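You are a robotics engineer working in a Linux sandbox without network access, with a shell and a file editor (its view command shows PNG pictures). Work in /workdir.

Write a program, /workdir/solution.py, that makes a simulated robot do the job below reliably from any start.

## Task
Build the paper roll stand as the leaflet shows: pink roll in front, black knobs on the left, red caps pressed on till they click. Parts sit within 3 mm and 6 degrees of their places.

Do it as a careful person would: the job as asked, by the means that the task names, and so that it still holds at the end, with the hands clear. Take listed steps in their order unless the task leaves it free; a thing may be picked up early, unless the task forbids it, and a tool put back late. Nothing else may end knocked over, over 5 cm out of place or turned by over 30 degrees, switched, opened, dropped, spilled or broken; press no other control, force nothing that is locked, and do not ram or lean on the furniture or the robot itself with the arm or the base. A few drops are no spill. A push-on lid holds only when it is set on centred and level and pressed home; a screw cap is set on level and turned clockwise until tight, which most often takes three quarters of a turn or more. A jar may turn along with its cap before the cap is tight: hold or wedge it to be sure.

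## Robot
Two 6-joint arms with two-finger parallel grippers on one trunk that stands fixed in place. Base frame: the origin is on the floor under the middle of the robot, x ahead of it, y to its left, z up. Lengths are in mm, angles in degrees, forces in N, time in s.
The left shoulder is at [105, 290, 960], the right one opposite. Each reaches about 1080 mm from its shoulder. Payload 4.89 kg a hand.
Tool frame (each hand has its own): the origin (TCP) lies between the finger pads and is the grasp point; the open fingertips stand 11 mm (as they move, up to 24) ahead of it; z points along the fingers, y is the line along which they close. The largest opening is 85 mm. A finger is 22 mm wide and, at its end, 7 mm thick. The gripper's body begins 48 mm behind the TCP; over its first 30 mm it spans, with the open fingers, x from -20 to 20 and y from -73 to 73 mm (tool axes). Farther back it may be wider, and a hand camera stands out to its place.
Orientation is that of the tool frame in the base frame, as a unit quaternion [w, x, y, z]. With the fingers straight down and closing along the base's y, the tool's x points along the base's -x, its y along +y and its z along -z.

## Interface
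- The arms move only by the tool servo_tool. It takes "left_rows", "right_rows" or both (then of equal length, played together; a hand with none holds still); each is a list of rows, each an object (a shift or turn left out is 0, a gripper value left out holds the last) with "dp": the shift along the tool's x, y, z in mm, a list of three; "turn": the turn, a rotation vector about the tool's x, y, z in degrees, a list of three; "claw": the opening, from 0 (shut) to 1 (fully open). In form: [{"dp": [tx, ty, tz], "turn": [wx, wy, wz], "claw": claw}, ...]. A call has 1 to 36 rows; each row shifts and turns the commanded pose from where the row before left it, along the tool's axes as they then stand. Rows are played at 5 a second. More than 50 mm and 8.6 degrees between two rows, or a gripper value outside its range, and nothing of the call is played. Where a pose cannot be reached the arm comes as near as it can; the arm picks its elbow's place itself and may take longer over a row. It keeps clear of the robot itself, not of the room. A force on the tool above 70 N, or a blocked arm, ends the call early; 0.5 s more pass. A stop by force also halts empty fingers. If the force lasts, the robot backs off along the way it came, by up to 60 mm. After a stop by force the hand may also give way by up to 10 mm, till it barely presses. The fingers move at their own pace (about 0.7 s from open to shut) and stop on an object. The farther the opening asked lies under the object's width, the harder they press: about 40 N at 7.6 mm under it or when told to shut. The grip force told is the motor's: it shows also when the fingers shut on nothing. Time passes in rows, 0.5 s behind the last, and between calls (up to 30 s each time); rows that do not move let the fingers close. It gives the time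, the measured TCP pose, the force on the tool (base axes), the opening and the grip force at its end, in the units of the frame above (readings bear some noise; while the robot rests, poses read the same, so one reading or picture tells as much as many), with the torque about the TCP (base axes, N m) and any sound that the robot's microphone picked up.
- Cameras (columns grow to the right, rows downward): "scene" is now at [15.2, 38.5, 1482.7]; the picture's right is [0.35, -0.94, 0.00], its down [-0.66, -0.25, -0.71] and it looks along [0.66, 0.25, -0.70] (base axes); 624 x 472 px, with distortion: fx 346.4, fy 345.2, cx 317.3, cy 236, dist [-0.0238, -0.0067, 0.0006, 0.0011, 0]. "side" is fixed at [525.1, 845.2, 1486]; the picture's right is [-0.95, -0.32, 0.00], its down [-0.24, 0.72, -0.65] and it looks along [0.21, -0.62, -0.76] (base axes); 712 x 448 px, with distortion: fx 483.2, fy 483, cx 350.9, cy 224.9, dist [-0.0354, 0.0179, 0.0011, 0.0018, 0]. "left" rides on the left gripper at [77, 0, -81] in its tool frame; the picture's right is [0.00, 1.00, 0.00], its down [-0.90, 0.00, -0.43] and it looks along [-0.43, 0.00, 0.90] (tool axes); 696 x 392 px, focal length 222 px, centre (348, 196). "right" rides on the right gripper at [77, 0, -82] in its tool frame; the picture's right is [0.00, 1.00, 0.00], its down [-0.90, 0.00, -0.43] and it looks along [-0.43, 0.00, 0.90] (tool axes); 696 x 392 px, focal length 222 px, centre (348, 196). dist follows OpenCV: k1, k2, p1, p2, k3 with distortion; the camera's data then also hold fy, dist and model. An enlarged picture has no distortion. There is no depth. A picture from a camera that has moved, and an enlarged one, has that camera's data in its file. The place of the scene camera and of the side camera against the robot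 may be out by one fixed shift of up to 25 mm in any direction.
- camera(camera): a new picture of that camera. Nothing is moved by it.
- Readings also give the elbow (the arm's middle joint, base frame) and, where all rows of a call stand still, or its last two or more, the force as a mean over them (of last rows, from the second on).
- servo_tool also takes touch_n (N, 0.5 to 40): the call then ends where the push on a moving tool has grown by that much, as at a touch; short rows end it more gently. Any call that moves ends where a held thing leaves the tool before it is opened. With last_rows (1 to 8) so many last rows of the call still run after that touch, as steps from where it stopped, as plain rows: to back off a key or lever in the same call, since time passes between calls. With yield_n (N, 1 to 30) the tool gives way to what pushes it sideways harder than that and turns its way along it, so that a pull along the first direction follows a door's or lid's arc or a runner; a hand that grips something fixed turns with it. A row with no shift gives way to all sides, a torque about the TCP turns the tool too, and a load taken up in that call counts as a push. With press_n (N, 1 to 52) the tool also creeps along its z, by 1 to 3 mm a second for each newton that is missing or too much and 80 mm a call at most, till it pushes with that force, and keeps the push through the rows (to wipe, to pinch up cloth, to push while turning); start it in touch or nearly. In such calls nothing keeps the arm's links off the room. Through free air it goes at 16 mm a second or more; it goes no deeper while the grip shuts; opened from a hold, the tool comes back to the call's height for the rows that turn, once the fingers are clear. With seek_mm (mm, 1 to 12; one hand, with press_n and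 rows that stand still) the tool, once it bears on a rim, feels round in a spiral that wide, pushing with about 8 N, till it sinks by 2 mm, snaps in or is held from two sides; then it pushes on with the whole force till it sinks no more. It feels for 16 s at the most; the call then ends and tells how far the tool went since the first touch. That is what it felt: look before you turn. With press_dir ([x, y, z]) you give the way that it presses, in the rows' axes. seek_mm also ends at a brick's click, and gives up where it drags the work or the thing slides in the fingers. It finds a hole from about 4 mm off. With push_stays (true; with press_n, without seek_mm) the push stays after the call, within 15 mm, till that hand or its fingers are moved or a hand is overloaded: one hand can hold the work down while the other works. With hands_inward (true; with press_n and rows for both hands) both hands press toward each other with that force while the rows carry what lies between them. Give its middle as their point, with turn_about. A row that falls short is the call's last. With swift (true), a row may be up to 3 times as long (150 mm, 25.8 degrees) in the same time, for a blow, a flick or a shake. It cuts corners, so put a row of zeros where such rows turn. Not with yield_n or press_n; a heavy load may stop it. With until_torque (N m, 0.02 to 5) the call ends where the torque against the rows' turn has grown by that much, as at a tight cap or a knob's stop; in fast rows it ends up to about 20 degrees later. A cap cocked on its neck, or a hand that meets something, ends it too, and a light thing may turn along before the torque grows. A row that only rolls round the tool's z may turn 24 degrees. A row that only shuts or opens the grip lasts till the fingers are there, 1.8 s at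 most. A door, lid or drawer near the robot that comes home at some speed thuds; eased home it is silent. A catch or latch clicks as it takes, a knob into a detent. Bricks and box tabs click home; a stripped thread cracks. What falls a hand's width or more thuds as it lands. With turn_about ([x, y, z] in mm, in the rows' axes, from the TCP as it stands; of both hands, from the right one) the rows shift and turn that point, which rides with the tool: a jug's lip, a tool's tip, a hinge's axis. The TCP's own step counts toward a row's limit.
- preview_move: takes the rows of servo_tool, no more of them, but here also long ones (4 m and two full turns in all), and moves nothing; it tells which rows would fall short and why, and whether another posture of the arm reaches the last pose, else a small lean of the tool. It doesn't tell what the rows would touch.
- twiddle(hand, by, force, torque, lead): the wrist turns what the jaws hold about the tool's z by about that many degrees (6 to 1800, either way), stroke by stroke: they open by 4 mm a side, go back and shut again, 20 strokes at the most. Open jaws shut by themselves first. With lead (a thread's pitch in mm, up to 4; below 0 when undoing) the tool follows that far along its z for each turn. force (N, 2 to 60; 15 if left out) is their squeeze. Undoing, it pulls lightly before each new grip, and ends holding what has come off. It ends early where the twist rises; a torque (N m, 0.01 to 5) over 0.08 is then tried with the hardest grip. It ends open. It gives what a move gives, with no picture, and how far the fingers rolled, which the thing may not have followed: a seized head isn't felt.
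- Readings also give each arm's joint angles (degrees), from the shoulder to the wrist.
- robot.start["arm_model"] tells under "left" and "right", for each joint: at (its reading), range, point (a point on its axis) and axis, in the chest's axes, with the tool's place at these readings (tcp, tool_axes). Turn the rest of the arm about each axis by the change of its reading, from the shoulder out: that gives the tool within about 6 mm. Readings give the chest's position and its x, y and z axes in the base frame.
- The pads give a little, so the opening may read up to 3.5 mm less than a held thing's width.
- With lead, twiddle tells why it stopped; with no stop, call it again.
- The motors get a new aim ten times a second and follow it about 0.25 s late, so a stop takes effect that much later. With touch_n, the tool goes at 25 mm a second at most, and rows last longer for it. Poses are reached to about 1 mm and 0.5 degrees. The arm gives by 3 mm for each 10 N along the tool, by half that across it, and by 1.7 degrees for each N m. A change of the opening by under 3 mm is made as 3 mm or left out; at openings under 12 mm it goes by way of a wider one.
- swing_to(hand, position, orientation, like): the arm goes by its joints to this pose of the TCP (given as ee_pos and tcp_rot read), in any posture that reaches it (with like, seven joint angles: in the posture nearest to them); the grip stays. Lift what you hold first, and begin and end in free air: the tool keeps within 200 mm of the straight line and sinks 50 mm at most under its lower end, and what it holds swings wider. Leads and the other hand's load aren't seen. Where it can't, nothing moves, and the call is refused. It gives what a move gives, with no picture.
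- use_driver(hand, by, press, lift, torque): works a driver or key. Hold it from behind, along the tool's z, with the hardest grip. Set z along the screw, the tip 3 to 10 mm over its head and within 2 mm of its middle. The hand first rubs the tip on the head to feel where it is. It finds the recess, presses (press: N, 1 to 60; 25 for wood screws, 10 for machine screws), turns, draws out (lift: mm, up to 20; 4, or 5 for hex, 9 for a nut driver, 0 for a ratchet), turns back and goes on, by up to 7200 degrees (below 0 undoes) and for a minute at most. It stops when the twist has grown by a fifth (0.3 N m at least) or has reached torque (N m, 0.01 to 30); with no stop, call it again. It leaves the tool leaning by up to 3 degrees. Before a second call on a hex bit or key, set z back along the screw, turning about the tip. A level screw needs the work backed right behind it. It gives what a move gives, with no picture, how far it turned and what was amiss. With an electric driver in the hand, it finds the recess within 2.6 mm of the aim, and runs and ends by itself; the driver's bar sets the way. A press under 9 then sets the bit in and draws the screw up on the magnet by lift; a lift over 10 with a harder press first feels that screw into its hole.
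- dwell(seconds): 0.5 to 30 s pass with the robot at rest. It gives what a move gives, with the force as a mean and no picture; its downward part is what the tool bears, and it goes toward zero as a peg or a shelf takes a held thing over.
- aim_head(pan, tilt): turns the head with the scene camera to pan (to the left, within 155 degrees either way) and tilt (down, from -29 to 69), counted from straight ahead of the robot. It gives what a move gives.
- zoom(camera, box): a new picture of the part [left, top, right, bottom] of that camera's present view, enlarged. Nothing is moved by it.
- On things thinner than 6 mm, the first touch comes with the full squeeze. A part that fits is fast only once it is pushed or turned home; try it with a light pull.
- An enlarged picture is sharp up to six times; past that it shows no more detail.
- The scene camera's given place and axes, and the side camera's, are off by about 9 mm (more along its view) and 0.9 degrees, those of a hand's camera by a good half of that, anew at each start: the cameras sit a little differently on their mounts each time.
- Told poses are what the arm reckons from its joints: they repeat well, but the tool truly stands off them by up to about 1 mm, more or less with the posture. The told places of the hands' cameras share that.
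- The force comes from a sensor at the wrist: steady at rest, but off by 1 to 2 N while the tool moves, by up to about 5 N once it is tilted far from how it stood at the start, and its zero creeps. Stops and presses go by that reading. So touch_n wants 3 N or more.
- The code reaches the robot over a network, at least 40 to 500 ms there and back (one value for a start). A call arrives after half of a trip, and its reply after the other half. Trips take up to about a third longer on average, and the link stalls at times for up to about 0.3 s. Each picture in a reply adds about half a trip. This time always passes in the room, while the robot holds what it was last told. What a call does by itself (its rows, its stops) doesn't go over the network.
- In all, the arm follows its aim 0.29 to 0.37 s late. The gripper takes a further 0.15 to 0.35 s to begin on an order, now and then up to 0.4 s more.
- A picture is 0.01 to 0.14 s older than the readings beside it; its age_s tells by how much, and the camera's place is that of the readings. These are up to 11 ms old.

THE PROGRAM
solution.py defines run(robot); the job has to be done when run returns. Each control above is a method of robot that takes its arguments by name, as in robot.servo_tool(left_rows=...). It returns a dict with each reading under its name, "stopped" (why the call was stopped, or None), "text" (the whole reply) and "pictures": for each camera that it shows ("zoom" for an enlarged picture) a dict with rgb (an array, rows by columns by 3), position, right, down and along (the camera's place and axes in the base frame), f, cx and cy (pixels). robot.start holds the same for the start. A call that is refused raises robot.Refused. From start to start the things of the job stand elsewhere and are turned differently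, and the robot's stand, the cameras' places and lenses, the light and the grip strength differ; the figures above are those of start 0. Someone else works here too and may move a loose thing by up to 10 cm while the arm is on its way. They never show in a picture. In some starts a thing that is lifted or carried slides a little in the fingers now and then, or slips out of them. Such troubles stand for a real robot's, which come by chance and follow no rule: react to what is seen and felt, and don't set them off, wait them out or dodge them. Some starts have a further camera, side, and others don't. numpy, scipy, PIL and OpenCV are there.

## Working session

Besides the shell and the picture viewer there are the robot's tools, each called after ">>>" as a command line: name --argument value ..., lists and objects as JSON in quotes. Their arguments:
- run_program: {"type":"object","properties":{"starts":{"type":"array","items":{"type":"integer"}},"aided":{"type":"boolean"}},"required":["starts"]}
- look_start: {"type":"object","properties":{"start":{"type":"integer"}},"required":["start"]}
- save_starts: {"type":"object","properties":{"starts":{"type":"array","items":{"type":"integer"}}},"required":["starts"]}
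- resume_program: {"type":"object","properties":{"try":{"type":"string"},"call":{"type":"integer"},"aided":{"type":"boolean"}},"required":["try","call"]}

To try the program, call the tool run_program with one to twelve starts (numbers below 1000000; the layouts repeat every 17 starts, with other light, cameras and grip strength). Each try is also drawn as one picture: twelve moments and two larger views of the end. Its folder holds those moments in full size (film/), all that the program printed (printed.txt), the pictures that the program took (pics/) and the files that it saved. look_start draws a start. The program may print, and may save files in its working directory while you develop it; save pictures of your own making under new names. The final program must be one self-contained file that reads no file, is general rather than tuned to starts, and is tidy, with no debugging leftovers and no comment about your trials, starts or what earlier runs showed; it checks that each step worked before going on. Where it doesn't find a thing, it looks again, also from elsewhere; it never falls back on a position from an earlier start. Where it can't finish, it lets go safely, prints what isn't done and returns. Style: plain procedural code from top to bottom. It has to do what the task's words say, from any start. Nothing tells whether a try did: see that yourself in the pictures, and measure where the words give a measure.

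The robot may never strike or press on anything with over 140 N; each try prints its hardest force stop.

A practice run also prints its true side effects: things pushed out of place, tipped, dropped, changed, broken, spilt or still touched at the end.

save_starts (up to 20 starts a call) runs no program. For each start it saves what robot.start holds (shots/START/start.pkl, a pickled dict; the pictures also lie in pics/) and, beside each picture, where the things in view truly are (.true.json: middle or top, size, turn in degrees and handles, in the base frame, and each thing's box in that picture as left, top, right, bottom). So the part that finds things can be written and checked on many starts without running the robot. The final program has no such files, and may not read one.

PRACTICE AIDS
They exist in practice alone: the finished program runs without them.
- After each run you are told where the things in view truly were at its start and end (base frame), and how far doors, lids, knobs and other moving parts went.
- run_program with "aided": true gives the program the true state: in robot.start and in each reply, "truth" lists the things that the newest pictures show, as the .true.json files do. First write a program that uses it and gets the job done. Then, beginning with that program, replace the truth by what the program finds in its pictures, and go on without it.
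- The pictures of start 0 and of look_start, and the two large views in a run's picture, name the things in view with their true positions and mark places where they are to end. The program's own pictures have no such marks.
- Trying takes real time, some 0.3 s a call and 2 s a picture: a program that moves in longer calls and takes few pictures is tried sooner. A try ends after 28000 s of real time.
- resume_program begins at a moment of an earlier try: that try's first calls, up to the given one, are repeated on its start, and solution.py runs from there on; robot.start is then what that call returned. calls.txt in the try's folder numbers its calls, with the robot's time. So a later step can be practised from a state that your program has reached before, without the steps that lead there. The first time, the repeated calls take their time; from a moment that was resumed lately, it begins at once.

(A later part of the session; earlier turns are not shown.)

```bash
cd /workdir; cat src/e_looking.py; cat src/g_stand.py
```

```text
# ---------------------------------------------------------------- keeping track of the parts

KIT = (('base', ['base']), ('bar', ['bar 1', 'bar 2']), ('pink', ['pink roll']), ('side', ['side 1', 'side 2']),
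       ('brown', ['brown roll']), ('spindle', ['spindle 1', 'spindle 2']), ('cap', ['cap 1', 'cap 2']))
KIND = {name: kind for kind, names in KIT for name in names}
FACE = np.array([[(middle + x, -100, z) for x in range(-26, 27, 2) for z in range(13, 22)]  # the label and its flanks
                 for middle in (0, -66, 66)], float)


def pose_of(name):
    return W['parts'][name]['T']


def middle_of(name):
    return apply(pose_of(name), np.mean(BOUNDS[KIND[name]], 0))


def set_stand(T):
    """Enters a new pose of the base; the parts that are built in go along."""
    change = T @ inv(pose_of('base'))
    for name in ['base', *W['built']]:
        W['parts'][name]['T'] = change @ pose_of(name)


def set_table(height):
    """Enters a better height of the table; what lies loose on it goes along."""
    change = shift(0, 0, height - W['table'])
    for name in W['parts'].keys() - {'base', *W['built'], *W['left']['load'], *W['right']['load']}:
        W['parts'][name]['T'] = change @ pose_of(name)
    W.update({'table': height, 'table frame': change @ W['table frame']})


def looking_down(hand, target, lean, swing):
    """The tool pointing down, leaning out toward the target and swung about its own axis."""
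    out = unit((target - shoulder(hand)) * [1, 1, 0])
    return turn(np.cross(Z, out), -lean) @ turn(Z, swing) @ frame([0, 0, 0], -Z, np.cross(Z, out))


def view_pose(hand, target, height, aside=0.0):
    """A free pose of the hand whose camera looks down at the target from about that height."""
    for lift, lean, swing in itertools.product((0, 50, 110), (0, 12, 25, 38), (0, -35, 35)):
        T = looking_down(hand, target, lean, aside + swing)
        sight = T[:3, :3] @ unit([-0.25, 0, 1])
        T[:3, 3] = target - sight * (height + lift) / -sight[2] - T[:3, :3] @ MOUNT[:3, 3]
        if spare_reach(hand, T) > 10 and clearance(hand, T, 85, W[hand]['load']) > 20:
            return T
    raise Trouble(f'the {hand} hand has no place to look from')


def look_from_above(hand, target, height, aside=0.0, points=None):
    travel(hand, view_pose(hand, np.asarray(target, float), height, aside), 85)
    return snap(hand, points)


def track(name, views, freedom=ON_TABLE, far=15, angle=6, axes=None):
    """Corrects a part's pose from the views; false if it is not seen near where it was."""
    kind = KIND[name]
    axes = shift(middle_of(name)) if axes is None else axes
    T, agree = fit_widely(kind, pose_of(name), views, freedom, [name], axes, far, angle)
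    log('track', name, (inv(pose_of(name)) @ T)[:3, 3], rotvec(inv(pose_of(name)) @ T), agree, 'view', views[0].get('id'))  # DEV
    if agree < GOOD_FIT[kind]:
        return False
    W['parts'][name]['T'] = T
    return True


def track_stand(view):
    """Corrects the pose of the stand from a view, seeking farther if it is in doubt; false if it is not seen.

    What tilt the view shows is the camera's: 'levelled' gets the camera's pose that goes with the level stand.
    """
    stand, seen, best = pose_of('base'), None, 0.0
    for far, angle in ((0, 0), (15, 6), (120, 36)):
        T = fit_widely('stand', stand, [view], ON_TABLE, None, stand, far, angle)[0]
        T, agree = fit('stand', T, [view], ANY_WAY, None, T, (2.5, 1.5, 1, 1))
        log('stand', (inv(stand) @ T)[:3, 3], rotvec(inv(stand) @ T), agree, 'view', view.get('id'))  # DEV
        if agree > best + 0.05 and T[2, 2] > np.cos(np.radians(1.5)) and abs(T[2, 3] - W['table']) < 4:
            seen, best = T, agree
        if best > 0.7:
            break
    if best < 0.58:
        return False
    pivot = np.clip(apply(inv(seen), view['tool'][:3, 3]), [-95, -75, 0], [95, 75, 50])
    set_stand(shift(apply(seen, pivot)) @ turn(Z, heading(seen[:, 0])) @ shift(-pivot))
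    set_table((W['table'] + pose_of('base')[2, 3]) / 2)
    view['levelled'] = pose_of('base') @ inv(seen) @ view['T']
    return True


def find_stand(hand):
    """Looks at the stand from above, from more places if need be; gives the view that shows it."""
    for x, y, height, aside in ((0, 0, 250, 0), (0, -80, 330, 40), (0, -80, 330, -40), (90, 0, 330, 0), (-90, 0, 330, 0)):
        view = look_from_above(hand, pose_of('base')[:3, 3] + W['table frame'][:3, :3] @ [x, y, 40], height, aside)
        if track_stand(view):
            return view
    raise Trouble('the stand was not found')


def hover(hand, tool, opening=None):
    """Goes to the pose that tool() gives over the stand, and makes sure there that the stand is where it was."""
    for _ in range(4):
        stand = pose_of('base')
        travel(hand, tool(), opening)
        view = snap(hand)
        if not track_stand(view):
            if W[hand]['load']:
                break
            find_stand(hand)
        elif apart(stand, pose_of('base'))[0] < 5:
            return view
    raise Trouble('the stand is not where it was')


def track_in_hand(hand, name, views, freedom=IN_PINCH):
    """Measures how a part lies between the fingers."""
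    arm, kind = W[hand], KIND[name]
    T, agree = fit_widely(kind, pose_of(name), views, freedom, [name], arm['T'], 18, 21)
    if kind == 'bar':  # it is seen edge on, so a slide counts only if it shows clearly
        as_gripped = fit(kind, pose_of(name), views, FIXED, [name], reaches=(1.5,))
        log('   as gripped', as_gripped[1], 'full', agree)  # DEV
        T, agree = as_gripped if as_gripped[1] > agree - 0.3 else (T, agree)
    change = inv(arm['T']) @ T @ inv(arm['load'][name])
    log('in hand', name, change[:3, 3], rotvec(change), agree, 'view', views[0].get('id'))  # DEV
    if agree < GOOD_FIT[kind]:
        raise Trouble(f'{name} is not seen as it should lie in the fingers')
    for held in arm['load']:
        arm['load'][held] = change @ arm['load'][held]
        W['parts'][held]['T'] = arm['T'] @ arm['load'][held]


def find_again(hand, name):
    """Seeks a part that is not where it was, however it lies, from more and more places."""
    kind, entry, last, views = KIND[name], W['parts'][name], middle_of(name), []
    last[2] = W['table']
    for x, y, radius in ((0, 0, 150), (0, -130, 200), (170, -40, 300), (-170, -40, 300), (0, 90, 300), (340, -60, 520),
                         (-340, -60, 520)):
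        try:
            views.append(look_from_above(hand, last + W['table frame'][:3, :3] @ [x, y, 0], 290))
        except Trouble:
            continue
        found = search(kind, [name], views, last, radius, LIES[kind])
        W['parts'].setdefault(name, entry)
        if found:
            W['lost'] = [n for n in W['lost'] if n != name]
            return views
    raise Trouble(f'{name} was not found again')


def mark_surroundings():
    """Keeps the hands off the rests, the leaflet behind the base and whatever stands beside the kit."""
    parts, table = W['parts'], W['table frame']
    for rest, names in (('rest', KIT[5][1]), ('cradle', ['pink roll', 'brown roll'])):
        middle = np.mean([middle_of(name) for name in names], 0)
        parts[rest] = {'kind': rest, 'T': shift(*middle[:2], W['table']) @ turn(Z, heading(pose_of(names[0])[:, 0]))}
    parts['leaflet'] = {'kind': 'leaflet', 'T': table @ shift(0, 140, 0)}
    points = np.vstack([apply(inv(table) @ p['T'], SKIN[p['kind']]) for p in parts.values() if p['kind'] in EDGES])
    low, high = W['extent'] = points.min(0), points.max(0)
    W['hull'] = ConvexHull(apply(table, np.vstack([points, (low[0], 120, 0), (high[0], 120, 0)]))[:, :2]).equations
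    parts['things on the right'] = {'kind': 'neighbours', 'T': table @ shift(high[0] + 70, 0, 0)}
    parts['things on the left'] = {'kind': 'neighbours', 'T': table @ shift(low[0] - 120, 0, 0) @ turn(Z, 180)}


def label_pose(hand, T, height):
    """A free pose of the hand whose camera sees the front face of a base at T; None if there is none."""
    face = apply(T, FACE.reshape(-1, 3)[::8])
    out = unit((face.mean(0) - shoulder(hand)) * [1, 1, 0])
    for slope, back, lean, swing in itertools.product((0.7, 0.45), (40, 120, 200), (0, 15, 30), (0, -45, 45, -90, 90)):
        tool = looking_down(hand, face.mean(0), lean, swing)
        tool[:3, 3] = face.mean(0) + height * (Z - slope * T[:3, 1]) - back * out - tool[:3, :3] @ MOUNT[:3, 3]
        if (unit(apply(tool, MOUNT[:3, 3]) - face.mean(0)) @ -T[:3, 1] > 0.3 and spare_reach(hand, tool) > 10
                and hidden(planned_view(hand, tool), face, ['base']).mean() < 0.05 and clearance(hand, tool, 85) > 20):
            return tool
    return None


def label_brightness(hand, T, height):
    """How much brighter the middle of the front face of a base at T is than its flanks; None if it cannot be seen."""
    tool = label_pose(hand, T, height)
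    if tool is None:
        return None
    travel(hand, tool, 85)
    view = snap(hand, apply(T, FACE.reshape(-1, 3)))
    blue = sample(view, view['image'], project(view, apply(T, FACE))[0])[..., 2] / W[hand]['white'][2]
    log('label', np.percentile(blue[0], 70), np.median(blue[1]), np.median(blue[2]), 'view', view.get('id'))  # DEV
    return np.percentile(blue[0], 70) - min(np.median(blue[1]), np.median(blue[2]))


def find_front(hand):
    """Turns the base's frame so that the face with the label is its front."""
    faces = sorted((pose_of('base') @ turn(Z, a) for a in (0, 180)), key=lambda T: T[:3, 1] @ (shoulder(hand) - T[:3, 3]))
    for height in (230, 290, 190):
        blank = []
        for k, T in enumerate(faces):
            mark = label_brightness(hand, T, height) if T[:3, 1] @ W['table frame'][:3, 1] > -0.85 else None
            if mark is not None and mark > 0.15:
                return set_stand(T)
            blank += [k] * int(mark is not None and mark < 0.07)
        if len(blank) == 1:
            return set_stand(faces[1 - blank[0]])
    raise Trouble('the label on the base was not found')


def find_base_roughly():
    """The base as the head camera shows it, turning the head if need be."""
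    picture = W['robot'].start['pictures']['scene']
    for pan in (None, 0, 40, -40, 80, -80):
        if pan is not None:
            call('aim_head', pan=pan, tilt=42)
            picture = call('camera', camera='scene')['pictures']['scene']
        view = make_view(picture)
        view['white'] = table_white([view])
        if search('base', ['base'], [view], [450, 0], 750, step=6):
            return W['parts'].pop('base')['T']
    raise Trouble('the base was not found')


def table_frame(base):
    """At the base, square to it, with y away from the robot."""
    away = heading(base[:3, 3])
    return shift(*base[:2, 3], W['table']) @ turn(Z, away + wrap(heading(base[:3, 0]) - away, 90) - 90)


def park(hand):
    travel(hand, frame(shoulder(hand) + [400, 0, 140], -Z, Y), 85)


def take_over(hand):
    """Gets the other hand out of the way, and lets this one's camera see the colour of the table."""
    park(other(hand))
    if 'white' not in W[hand]:
        W[hand]['white'] = table_white([look_from_above(hand, apply(W['table frame'], [0, -40, 0]), 280)])


def survey():
    """Finds the whole kit with the hand that is nearer to it."""
    rough = find_base_roughly()
    hand = min(HANDS, key=lambda h: norm(rough[:3, 3] - shoulder(h)))
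    park(other(hand))
    for h in HANDS:
        for _ in range(3):
            if calibrate_camera(h):
                break
            slide(h, shift(-40, 0, 20) @ W[h]['aim'])
        else:
            raise Trouble(f'the {h} camera does not show the fingers')
    table, views = table_frame(rough), []
    spots = [(-260, -100, 230), (0, -100, 230), (200, -100, 230)]
    for more in (spots, [(-330, -180, 220), (330, -180, 220)], [(-130, -220, 260), (130, -220, 260), (0, -30, 300)]):
        for spot in more:
            travel(hand, drawn_in(hand, frame(apply(table, spot), -Z, -table[:3, 0]), 20), 85)
            views.append(snap(hand))
        W[hand]['white'] = table_white(views)
        for kind, names in KIT:
            missing = [name for name in names if name not in W['parts']]
            if missing and search(kind, missing, views, table[:3, 3], 520) == ['base']:
                W['parts']['base']['T'] = fit('base', pose_of('base'), views, ON_LEVEL)[0]
                W['table'] = pose_of('base')[2, 3]
                log('table', W['table'])  # DEV
        if all(name in W['parts'] for name in KIND):
            break
    else:
        raise Trouble('not found: ' + ', '.join(name for name in KIND if name not in W['parts']))
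    for name in KIND:
        track(name, views, ON_LEVEL if 'roll' in name else ON_TABLE, far=0, angle=0)
    W['table frame'] = table_frame(pose_of('base'))
    mark_surroundings()
    find_front(hand)
    W['hands'] = hand, other(hand)


# ---------------------------------------------------------------- moving the stand within reach

FORK_SLANT = 31  # between a bar and the line of the fingers when both touch it


def footprint_gaps(poses):
    """For each pose of the base, its distance from the things that lie round it."""
    things = [apply(p['T'], SKIN[p['kind']]) for name, p in W['parts'].items() if name not in ['base', *W['built']]]
    points = np.vstack(things)
    points = points[(points[:, 2] < W['table'] + 45) & (norm(points - pose_of('base')[:3, 3], axis=1) < 480)]
    points = points[np.unique(np.floor(points[:, :2] / 6) @ [1, 1000], return_index=True)[1]]
    return np.array([(abs(apply(inv(T), points)[:, :2]) - [115, 100]).max(1).min() for T in poses])


def handles(angle):
    """Holds for moving the stand, in its frame: (tool pose, cost, opening, width to shut on or None).

    To slide it, the fingers pinch a bar or the rim.  A pinch does not bear the twist that turning takes,
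    so for that the open fingers straddle a bar at a slant, like a fork.
    """
    bars = [inv(pose_of('base')) @ pose_of(name) for name in W['built'] if KIND[name] == 'bar']
    if angle:
        slant = turn(Z, np.sign(angle) * (90 - FORK_SLANT - 5))
        return [(shift(T[:3, 3] + [x, 0, 0]) @ slant @ G, abs(x) / 30, 60, None) for T in bars for x in (0, -12, 12)
                for G, _ in pinch(60, (0, 0, 9), -Z, Y, 0)]
    if bars:
        return [(T @ G, cost, 24, 12) for T in bars for lean in (0, -20, 20) for x in (0, -30, 30)
                for G, cost in pinch(12, (x, 0, 11), leaning(lean, X), Y, abs(lean) / 10 + abs(x) / 30)]
    return [(G, cost, 32, 21.5) for s in BOTH for lean in (0, -15, 15) for y in (0, -45, 45) for G, cost in
            pinch(21.5, (104.2 * s, y, 24.5 + abs(lean) / 7), leaning(lean, Y), X, abs(lean) / 8 + abs(y) / 20)]


def choose_handle(hand, start, goal, angle):
    path = [start] + spaced(start, goal, 25)
    options = []
    for G, cost, opening, width in handles(angle):
        if abs(np.diff([posture(hand, T @ G)[1] for T in path])).max() < 90:
            options.append((cost + max(reach_cost(hand, T @ G) for T in path), G, opening, width))
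    for cost, G, opening, width in sorted(options, key=lambda option: option[0]):
        if cost < np.inf and clearance(hand, pose_of('base') @ G, opening, (), 8) > 0.5:
            return G, opening, width
    return None


def drag(hand, to=None, angle=0):
    """Slides the stand's middle to a place, or turns the stand about its middle."""
    def goal():
        return pose_of('base') @ turn(Z, angle) if angle else shift(to - pose_of('base')[:3, 3]) @ pose_of('base')

    start = pose_of('base')
    handle = choose_handle(hand, start, goal(), angle)
    if handle is None:
        raise Trouble('there is no hold on the stand')
    G, opening, width = handle
    log('drag', start[:2, 3], heading(start[:, 0]), '->', to, angle, 'grip', G[:3, 3], G[:3, 2])  # DEV
    hover(hand, lambda: raised(hand, pose_of('base') @ G, 75), 60)
    if apart(start, pose_of('base'))[0] > 15:
        raise Trouble('the stand has been moved')
    grip = pose_of('base') @ G
    slide(hand, raised(hand, grip, 40), opening=opening)
    if slide(hand, grip, 5, touch_n=6) and apart(W[hand]['T'], grip)[0] > 3:
        raise Trouble('the fingers met something on their way to the stand')
    if width:
        close_on(hand, width)
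    else:
        G = G @ turn(Z, -np.sign(angle) * 5)
    end = goal() @ turn(Z, 3 * np.sign(angle))
    poses = [T @ G for T in spaced(pose_of('base'), end, 10)]
    for _ in range(25):
        batch, poses = poses[:12], poses[12:]
        if play(hand, batch, loaded=True):
            poses = batch[np.argmin([sum(apart(T, W[hand]['T'])) for T in batch]) + 1:] + poses
        log('   dragging', W[hand]['force'], W['reply'][hand + '_wrist_torque'], W[hand]['opening'], *apart(W[hand]['T'], W[hand]['aim']))  # DEV
        if not poses or norm(W[hand]['force']) > 35:
            break
    pose = W[hand]['T'] @ inv(G)
    set_stand(shift(*pose[:2, 3], W['table']) @ turn(Z, heading(pose[:, 0])))
    eased = W[hand]['T'] @ turn(Z, np.sign(angle) * 5)
    if play(hand, [eased], loaded=True):
        play(hand, [eased], loaded=True)
    let_go(hand, 12 if width else 0, 75)
    set_fingers(hand, 60)
    if not track_stand(snap(hand)):
        find_stand(hand)


def stand_moves(hand, goal):
    """Free moves that take the stand to the goal: a slide, a turn and a slide, as far as they are needed."""
    start = pose_of('base')
    angle = wrap(heading(goal[:, 0]) - heading(start[:, 0]))
    spots = [start[:3, 3]] + [goal[:3, 3] + [x, y, 0] for x in range(-60, 61, 20) for y in range(-60, 61, 20)]
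    spots.sort(key=lambda p: 1.5 * norm(p - goal[:3, 3]) + norm(p - start[:3, 3]))
    least = min(6, footprint_gaps([start])[0] - 1)
    for spot in spots[:30] if abs(angle) > 3 else [goal[:3, 3]]:
        A, B = shift(spot - start[:3, 3]) @ start, shift(spot - goal[:3, 3]) @ goal
        legs = [(start, A, 0, least), (A, B, angle, 18), (B, goal, 0, 6)]
        legs = [leg for leg in legs if max(apart(*leg[:2])) > 3]
        if all(footprint_gaps(spaced(a, b, 12)).min() > gap and choose_handle(hand, a, b, turning)
               for a, b, turning, gap in legs):
            return [(b[:3, 3], turning) for a, b, turning, gap in legs]
    return None


def shortfall(T, needs):
    """How badly the hands reach what they need with the stand at T; needs are (hand, tool poses on the stand)."""
    worst = 0
    for hand, tools in needs:
        worst = max(worst, min(reach_cost(hand, T @ G) + cost for G, cost in tools))
        if worst == np.inf:
            break
    return worst


def bring_within_reach(needs, facing):
    """Slides the stand, no farther than it takes, to where the needs are in reach and, if asked, it faces the robot."""
    hand, table = W['hands'][0], W['table frame']
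    for _ in range(3):
        start = pose_of('base')
        yaw = heading((inv(table) @ start)[:, 0])
        now = np.inf if facing and abs(yaw) > 35 else shortfall(start, needs)
        if now < 6:
            return
        here = (inv(table) @ start)[:3, 3]
        yaws = [0, -15, 15, -30, 30] + [yaw] * int(abs(yaw) < 30) if facing else [yaw]
        spots = [(x, y) for x in range(-180, 181, 15) for y in range(30, int(W['extent'][0][1]) + 85, -15)]
        efforts = [(np.hypot(x - here[0], y - here[1]) / 40 + abs(wrap(a - yaw)) / 15 + facing * abs(a) / 30, x, y, a)
                   for x, y in spots for a in yaws]
        goals = [(effort, table @ shift(x, y, 0) @ turn(Z, a)) for effort, x, y, a in sorted(efforts)]
        gaps = footprint_gaps([start] + [T for _, T in goals])
        ranked = []
        for (effort, T), gap in zip(goals, gaps[1:]):
            if gap > 10 and (len(ranked) < 30 or effort < ranked[29][0]):
                ranked.append((effort + shortfall(T, needs) + max(0, 45 - gap) / 10, T))
                ranked.sort(key=lambda item: item[0])
        moves = next(filter(None, (stand_moves(hand, T) for cost, T in ranked[:30] if cost < now - 2)), None)
        if moves is None:
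            return
        take_over(hand)
        for to, angle in moves:
            drag(hand, to, angle)
```

```bash
cd /workdir; cat src/f_handling.py; cat src/z_main.py
```

```text
# ---------------------------------------------------------------- gripping, seating and dragging

SPINDLE_GRIP = 60  # from the knob
PROBES = {'side': (0,), 'bar': (0, 2.5, -2.5, 5, -5, 7.5, -7.5)}  # shifts along the stand at which a part is tried


def pinch(width, pad_middle, z, y, cost):
    """A grip (the tool's pose in the part's frame) both ways round, by a spot 12 mm behind the fingertips."""
    origin = np.array(pad_middle, float) - unit(z) * (fingertip(width) - 12)
    return [(frame(origin, z, s * np.array(y, float)), cost) for s in BOTH]


def leaning(angle, toward):
    """Downward, leaning by that angle toward a level direction."""
    return np.sin(np.radians(angle)) * np.array(toward, float) - np.cos(np.radians(angle)) * Z


def side_grips():
    return [grip for lean in (0, -12, 12, -24, 24, -36, 36) for y in (0, -12, 12) for z, cost in ((76, 0), (84, 2))
            for grip in pinch(20, (0, y, z), leaning(lean, Y), X, abs(lean) / 8 + abs(y) / 6 + cost)]


def bar_grips():
    return [grip for lean in (0, -15, 15, -30, 30) for x in (0, -20, 20, -40, 40, -55, 55, -75, 75)
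            for grip in pinch(12, (x, 0, 16.5 + abs(lean) / 9), leaning(lean, X), Y, abs(lean) / 6 + abs(x) / 12)]


def roll_grips():
    return [(turn(X, swing) @ G, cost + abs(swing) / 5) for swing in (0, -10, 10, -20, 20)
            for lean in (0, -12, 12, -24, 24, -36, 36) for x in (0, -20, 20) for deep, extra in ((8, 0), (5, 2))
            for G, cost in pinch(52, (x, 0, (12 - deep) * np.cos(np.radians(lean))), leaning(lean, X), Y,
                                 abs(lean) / 8 + abs(x) / 10 + extra)]


def spindle_grips(either_way=False):
    """Grips on the shaft, leaning so that the camera sights along it from behind the knob."""
    return [(turn(X, swing) @ G, cost + abs(swing) / 5 + (height - 4) / 2) for swing in (0, -15, 15, -30, 30)
            for lean in (23, 19, 30) + (0, -15, -30) * either_way for height in (4, 7)
            for G, cost in pinch(16, (SPINDLE_GRIP, 0, height), leaning(lean, X), Y, abs(lean - 23) / 6)
            if either_way or G[0, 0] < 0]


def cap_grips():
    """Grips at a slant, so that the cap can be taken standing and pressed on lying."""
    grips = []
    for slant, cost in ((40, 0), (30, 1.5), (50, 1.5)):
        sin, cos = np.sin(np.radians(slant)), np.cos(np.radians(slant))
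        z = np.array([-cos, 0, -sin])
        pair = pinch(26, np.array([3.5 + 11 * sin, 0, -11 * cos]) - 12 * z, z, Y, cost)
        grips += [(G, cost + 3 * (G[2, 0] < 0)) for G, cost in pair]
    return grips


def reach_cost(hand, T, lift=45):
    """What it costs to work at T and just above it; infinite if that is out of reach."""
    spare, roll = posture(hand, T)[:2]
    spare = min(spare, posture(hand, shift(0, 0, lift) @ T)[0])
    if spare < 8 or abs(roll) > 160:
        return np.inf
    return max(0, 35 - spare) / 8 + max(0, abs(roll) - 100) / 20 + abs(roll) / 200


def same_poses(name):
    """The poses to grip a part from that leave it as it lies; a round part gets its z upward."""
    T, kind = pose_of(name), KIND[name]
    if kind in ('side', 'bar'):
        return [T]
    if abs(T[2, 0]) > 0.7:
        return [T @ turn(X, a) for a in range(0, 360, 20)]
    across = np.cross(Z, T[:3, 0])
    return [frame(T[:3, 3], np.cross(T[:3, 0], across), across)]


def choose_grip(hand, name, grips, goals, skip=()):
    """The best grip that takes a part from where it lies to one of the goals: grip, start, goal and opening."""
    width, skip, starts = WIDTH[KIND[name]], [name, *skip], same_poses(name)
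    options = []
    for G, cost in grips:
        takes = [(reach_cost(hand, T @ G), T) for T in starts]
        takes = [take for take in takes if take[0] < np.inf]
        puts = [(reach_cost(hand, T @ G) + extra, T) for T, extra in goals] if takes else []
        options += [(cost + a + b, G, start, goal) for a, start in takes for b, goal in puts if b < np.inf]
    best, known = (np.inf,), {}

    def room(T):
        key = T.round(2).tobytes()
        if key not in known:
            known[key] = clearance(hand, T, width + 5, skip, 8)
        return known[key]

    for cost, G, start, goal in sorted(options, key=lambda option: option[0]):
        if cost > best[0]:
            break
        if room(start @ G) > -1 and room(goal @ G) > -1:
            cost += 2 * (max(0, 3 - room(start @ G)) + max(0, 2 - room(goal @ G)))
            if cost < best[0]:
                best = cost, G, start, goal, width + 5 + np.clip(room(start @ G) - 1, 0, 6)
    log('grip', name, len(options), *([best[0], best[1][:3, 3], 'z', (best[2] @ best[1])[:3, 2], 'room', room(best[2] @ best[1]), room(best[3] @ best[1])] if best[1:] else ['none']))  # DEV
    return best[1:] or None


def raised(hand, T, height):
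    return drawn_in(hand, shift(0, 0, height) @ T, 3)


def close_on(hand, width):
    set_fingers(hand, max(0, width - 9))
    log('closed', W[hand]['opening'], 'F', W[hand]['force'], W['reply'][hand + '_grip_force'])  # DEV
    if not width - 4 < W[hand]['opening'] < width + 2:
        raise Trouble('the grip missed')


def let_go(hand, gap=6.0, height=50):
    """Opens the fingers a little and lifts them off."""
    set_fingers(hand, W[hand]['opening'] + gap)
    W[hand]['load'] = {}
    slide(hand, raised(hand, W[hand]['aim'], height), 15)


def hand_for(name, grips, goals, skip=()):
    """The hand that can take a part to one of the goals, made ready for it; None if neither can."""
    for hand in W['hands']:
        if choose_grip(hand, name, grips, goals, skip):
            take_over(hand)
            return hand
    return None


def pick_up(hand, name, grips, goals, skip=(), riders=(), lift=40):
    """Takes a part, after a last look at it, with a grip that suits one of the goals; gives that goal's number."""
    kind = KIND[name]
    choice = choose_grip(hand, name, grips, goals, [*skip, *riders])
    if choice is None:
        raise Trouble(f'{name} cannot be gripped where it lies')
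    G, start, goal, opening = choice
    W['parts'][name]['T'] = start
    travel(hand, raised(hand, start @ G, 55), 60 if kind in ('side', 'bar', 'spindle') else 85)
    views = [snap(hand)]
    seen = track(name, views, ON_TABLE[:2] if abs(start[2, 0]) > 0.7 else ON_TABLE)
    grip = pose_of(name) @ G
    for rider in riders:
        W['parts'][rider]['T'] = pose_of(name) @ inv(start) @ pose_of(rider)
    moved = max(apart(start @ G, grip)) > (2.5 if kind == 'bar' else 6)
    if moved or not seen or not colour_agrees(kind, pose_of(name), views, 0):
        W['lost'] += [name, *riders]
        raise Trouble(f'{name} is not where it was')
    slide(hand, raised(hand, grip, 42), opening=opening)
    if slide(hand, grip, 5, touch_n=6) and apart(W[hand]['T'], grip)[0] > 3:
        W['lost'] += [name, *riders]
        raise Trouble(f'the fingers met something on their way to {name}')
    close_on(hand, WIDTH[kind])
    centred = inv(W[hand]['T'] @ shift(0, (inv(W[hand]['T']) @ grip)[1, 3], 0))
    W[hand].update({'load': {held: centred @ pose_of(held) for held in (name, *riders)},
                    'held width': W[hand]['opening'], 'taken from': pose_of(name)})
    if slide(hand, raised(hand, grip, lift), 10):
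        raise Trouble(f'{name} could not be lifted')
    log('lifted', name, 'F', W[hand]['force'], W['reply'][hand + '_wrist_torque'])  # DEV
    return next(k for k, (T, _) in enumerate(goals) if T is goal)


def tool_for(hand, name, T):
    return T @ inv(W[hand]['load'][name])


def lay_down(hand, name, T):
    """Sets the held part down at T and lets go of it."""
    travel(hand, raised(hand, tool_for(hand, name, T), 30))
    try:
        track_in_hand(hand, name, [snap(hand)])
    except Trouble:
        W['lost'] += list(W[hand]['load'])
    slide(hand, tool_for(hand, name, shift(0, 0, 20 if name in W['lost'] else 8) @ T), 10)
    slide(hand, tool_for(hand, name, shift(0, 0, -5) @ T), 3, touch_n=4)
    if W[hand]['load'].keys() == {name}:
        W[hand]['load'] = {}
        W['parts'][name]['T'] = T
    let_go(hand, 10, 60)


def move_to_table(name, grips, spots):
    """Takes a part to one of the spots on the table; gives that spot's number."""
    hand = hand_for(name, grips, spots)
    if hand is None:
        raise Trouble(f'{name} cannot be taken to a free spot')
    k = pick_up(hand, name, grips, spots)
    lay_down(hand, name, spots[k][0])
    set_fingers(hand, 85)
    if not track(name, [snap(hand)], far=25, angle=12):
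        W['lost'].append(name)
        raise Trouble(f'{name} did not stay where it was laid')
    return k


def beyond_table(points):
    """How far the points reach out of the part of the table between the kit and the leaflet."""
    return max(0, (points[:, :2] @ W['hull'][:, :2].T + W['hull'][:, 2]).max())


def free_spots(name, lie):
    """The roomiest poses on the table for a part that rests in the given way, with their costs."""
    points = apply(lie, SKIN[KIND[name]])
    centred = shift(-points.mean(0) * [1, 1, 0]) @ lie
    points, spots = apply(centred, SKIN[KIND[name]][::7]), []
    for yaw in range(0, 360, 45):
        options = []
        for x, y in itertools.product(range(-360, 361, 40), range(-220, 101, 40)):
            T = W['table frame'] @ shift(x, y, 0) @ turn(Z, yaw)
            if beyond_table(apply(T, points)) < 5:
                gap = gap_to_parts(apply(T, points), [name], 80)
                options += [(T @ centred, (80 - gap) / 8 + np.hypot(x, y) / 200)] * int(gap > 15)
        spots += sorted(options, key=lambda option: option[1])[:2]
    return spots


def seat(hand, name, place, depth):
    """Lowers the held part by that depth into its place on the stand, feeling for the way in if need be."""
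    def goal(height, along=0.0):
        return tool_for(hand, name, pose_of('base') @ shift(along, 0, height) @ place)

    def short():
        return (W[hand]['T'] - goal(0))[2, 3]

    for attempt in range(3):
        track_in_hand(hand, name, [hover(hand, lambda: goal(depth + 20))])
        slide(hand, goal(depth + 4), 10)
        for along in PROBES.get(KIND[name], (0, 2, -2)):
            if along:
                slide(hand, shift(0, 0, 4) @ W[hand]['T'])
                slide(hand, goal(short(), along), 3, touch_n=6)
            for force in (5, 12):
                slide(hand, goal(-5, along), 3, touch_n=force)
                log('seat', name, along, (inv(place) @ inv(pose_of('base')) @ pose_of(name))[:3, 3], W[hand]['force'])  # DEV
                if short() < (6 if 'roll' in name else 2.5):
                    return
        if attempt and KIND[name] == 'side':
            play(hand, [W[hand]['aim']] * 3, press_n=10, seek_mm=4, press_dir=(W[hand]['T'][:3, :3].T @ -Z).tolist())
            log('seek', name, (inv(place) @ inv(pose_of('base')) @ pose_of(name))[:3, 3])  # DEV
            if short() < 2.5:
                return
        slide(hand, shift(0, 0, depth + 20 - short()) @ W[hand]['T'], 8)
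    raise Trouble(f'{name} does not go into its place')


def enter(name, place):
    """Notes that a part is built in."""
    W['parts'][name]['T'] = pose_of('base') @ place
    W['places'][name] = place
    W['built'] = [n for n in W['built'] if n != name] + [name]


def on_stand(name):
    """A part's pose in the stand's frame."""
    return inv(pose_of('base')) @ pose_of(name)


def misfit(name, views):
    """Measures a built-in part; gives how far its worse end lies from its place, infinite if it is not seen."""
    place, kind = pose_of('base') @ W['places'][name], KIND[name]
    freedom = np.eye(6)[{'side': [2, 0, 1, 5, 4, 3], 'bar': [2, 0, 1, 5, 4]}.get(kind, [0, 2, 1])]
    if not track(name, views, freedom, axes=place @ shift(np.mean(BOUNDS[kind], 0))):
        return np.inf
    ends = np.array(BOUNDS[kind])
    return norm(apply(pose_of(name), ends) - apply(place, ends), axis=1).max()


def inspect(hand, names, doubt=2.0):
    """The misfits of built-in parts, seen from two sides and, where that leaves a doubt, from more."""
    views, corners = [], np.array(list(itertools.product((-115, 115), (-85, 85), (20, 105))))
    for x, y, aside in ((-70, -120, 0), (120, 0, 0), (-130, 10, -30), (70, -130, 30)):
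        target = pose_of('base')[:3, 3] + W['table frame'][:3, :3] @ [x, y, 60]
        view = look_from_above(hand, target, 220, aside, apply(pose_of('base'), corners))
        if not track_stand(view):
            view = find_stand(hand)
        views.append((view, inv(pose_of('base')) @ view['levelled']))
        if len(views) > 1:
            misfits = [misfit(name, [dict(v, T=pose_of('base') @ T) for v, T in views]) for name in names]
            log('misfits', dict(zip(names, np.round(misfits, 1).tolist())))  # DEV
            if max(misfits) < doubt:
                break
    return misfits


def build_in(names, place, grips, depth):
    """Takes one of two like parts and lowers it into the place."""
    goals = [(pose_of('base') @ place @ turn(Z, a), 0) for a in (0, 180)]
    loose = sorted((n for n in names if n not in W['built']), key=lambda n: norm(middle_of(n) - goals[0][0][:3, 3]))
    name = next((n for n in loose if any(choose_grip(hand, n, grips, goals) for hand in W['hands'])), None)
    if name is None:
        name = loose[0]
        move_to_table(name, grips, free_spots(name, np.eye(4)))
    hand = hand_for(name, grips, goals)
    if hand is None:
        raise Trouble(f'{name} cannot be taken to its place')
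    place = place @ turn(Z, 180 * pick_up(hand, name, grips, goals))
    seat(hand, name, place, depth)
    let_go(hand)
    enter(name, place)
    off = inspect(hand, [name])[0]
    if off > 3:
        W['built'].remove(name)
        W['lost'] += [name] * int(off == np.inf)
        raise Trouble(f'{name} does not sit in its place')
    enter(name, place)


# ---------------------------------------------------------------- the job

def start_up(robot):
    W.update(robot=robot, parts={}, built=[], places={}, threaded={}, lost=[], table=740.0,
             model=robot.start['arm_model'], chest=np.array(robot.start['chest position']))
    for hand in HANDS:
        W[hand] = {'load': {}, 'samples': 1, 'mount': MOUNT}
    take_in(robot.start)
    for hand in HANDS:
        W[hand]['aim'] = W[hand]['T']


def free_hands():
    """Puts back what the hands hold and lifts them off the work."""
    for hand in HANDS:
        arm = W[hand]
        if arm['load']:
            try:
                slide(hand, raised(hand, arm['aim'], max(0, 30 - room_at(hand, arm['aim']))), 8)
                lay_down(hand, next(iter(arm['load'])), arm['taken from'])
            except Trouble:
                W['lost'] += list(arm['load'])
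                if arm['load']:
                    slide(hand, shift(0, 0, W['table'] - arm['T'][2, 3]) @ arm['aim'], 5, touch_n=4)
        if arm['load'] or arm['T'][2, 3] < W['table'] + 150:
            let_go(hand, 8 if arm['load'] or arm['opening'] > 2 else 0, W['table'] + 170 - arm['T'][2, 3])


def take_stock():
    """After a mishap: finds the stand and whatever is not where it was."""
    hand = W['hands'][0]
    take_over(hand)
    find_stand(hand)
    for roll, spindle in list(W['threaded'].items()):
        if roll in W['lost']:
            W['parts'][spindle]['T'] = shift(0, 0, -200) @ pose_of(spindle)
            find_again(hand, roll)
            if find_knob(roll, [look_from_above(hand, middle_of(roll), 260, 90)]) is None:
                W['lost'].append(W['threaded'].pop(roll))
            else:
                W['lost'] = [name for name in W['lost'] if name != spindle]
    for name in sorted(set(W['lost'])):
        find_again(hand, name)


def persist(step, *arguments):
    for attempt in range(6):
        try:
            if attempt:
                free_hands()
            if attempt and 'hands' in W:
                take_stock()
            return step(*arguments)
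        except Trouble as trouble:
            log('TROUBLE', trouble)  # DEV
            print(f'{step.__name__}: {trouble}')
            if attempt == 5 or DEV.get('strict'):  # DEV
                raise  # DEV
            if attempt == 5:
                raise


def frame_needs():
    hand = W['hands'][0]
    return [(hand, [(shift(s * SIDE_X, 0, SIDE_Z) @ G, cost) for G, cost in side_grips()]) for s in BOTH] + [
        (hand, [(shift(0, s * BAR_Y, BAR_Z) @ G, cost) for G, cost in bar_grips()]) for s in BOTH]


def roll_needs():
    return [(W['hands'][0], [(shift(0, AXLE_Y, AXLE_Z + 50) @ G, cost) for G, cost in roll_grips()[:42]])]


def build():
    persist(survey)
    persist(bring_within_reach, frame_needs(), False)
    for s in BOTH:
        persist(build_in, KIT[3][1], shift(s * SIDE_X, 0, SIDE_Z), side_grips(), 14)
    for s in (1, -1):
        persist(build_in, KIT[1][1], shift(0, s * BAR_Y, BAR_Z), bar_grips(), 20)
    save_state('frame')  # DEV
    persist(bring_within_reach, cap_needs() + roll_needs(), True)
    save_state('moved')  # DEV
    for roll, y in (('pink roll', -AXLE_Y), ('brown roll', AXLE_Y)):
        persist(hang_roll, roll, y)
        persist(push_home, roll)
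        save_state(roll[0])  # DEV
    for roll in ('brown roll', 'pink roll'):
        persist(press_cap, roll)
    save_state('caps')  # DEV
    take_over(W['hands'][0])
    for roll in ('brown roll', 'pink roll'):
        persist(centre, roll)
    inspect(W['hands'][0], W['built'])


def run(robot):
    start_up(robot)
    try:
        build()
    except Trouble as trouble:
        print('not done:', trouble)
        free_hands()
```

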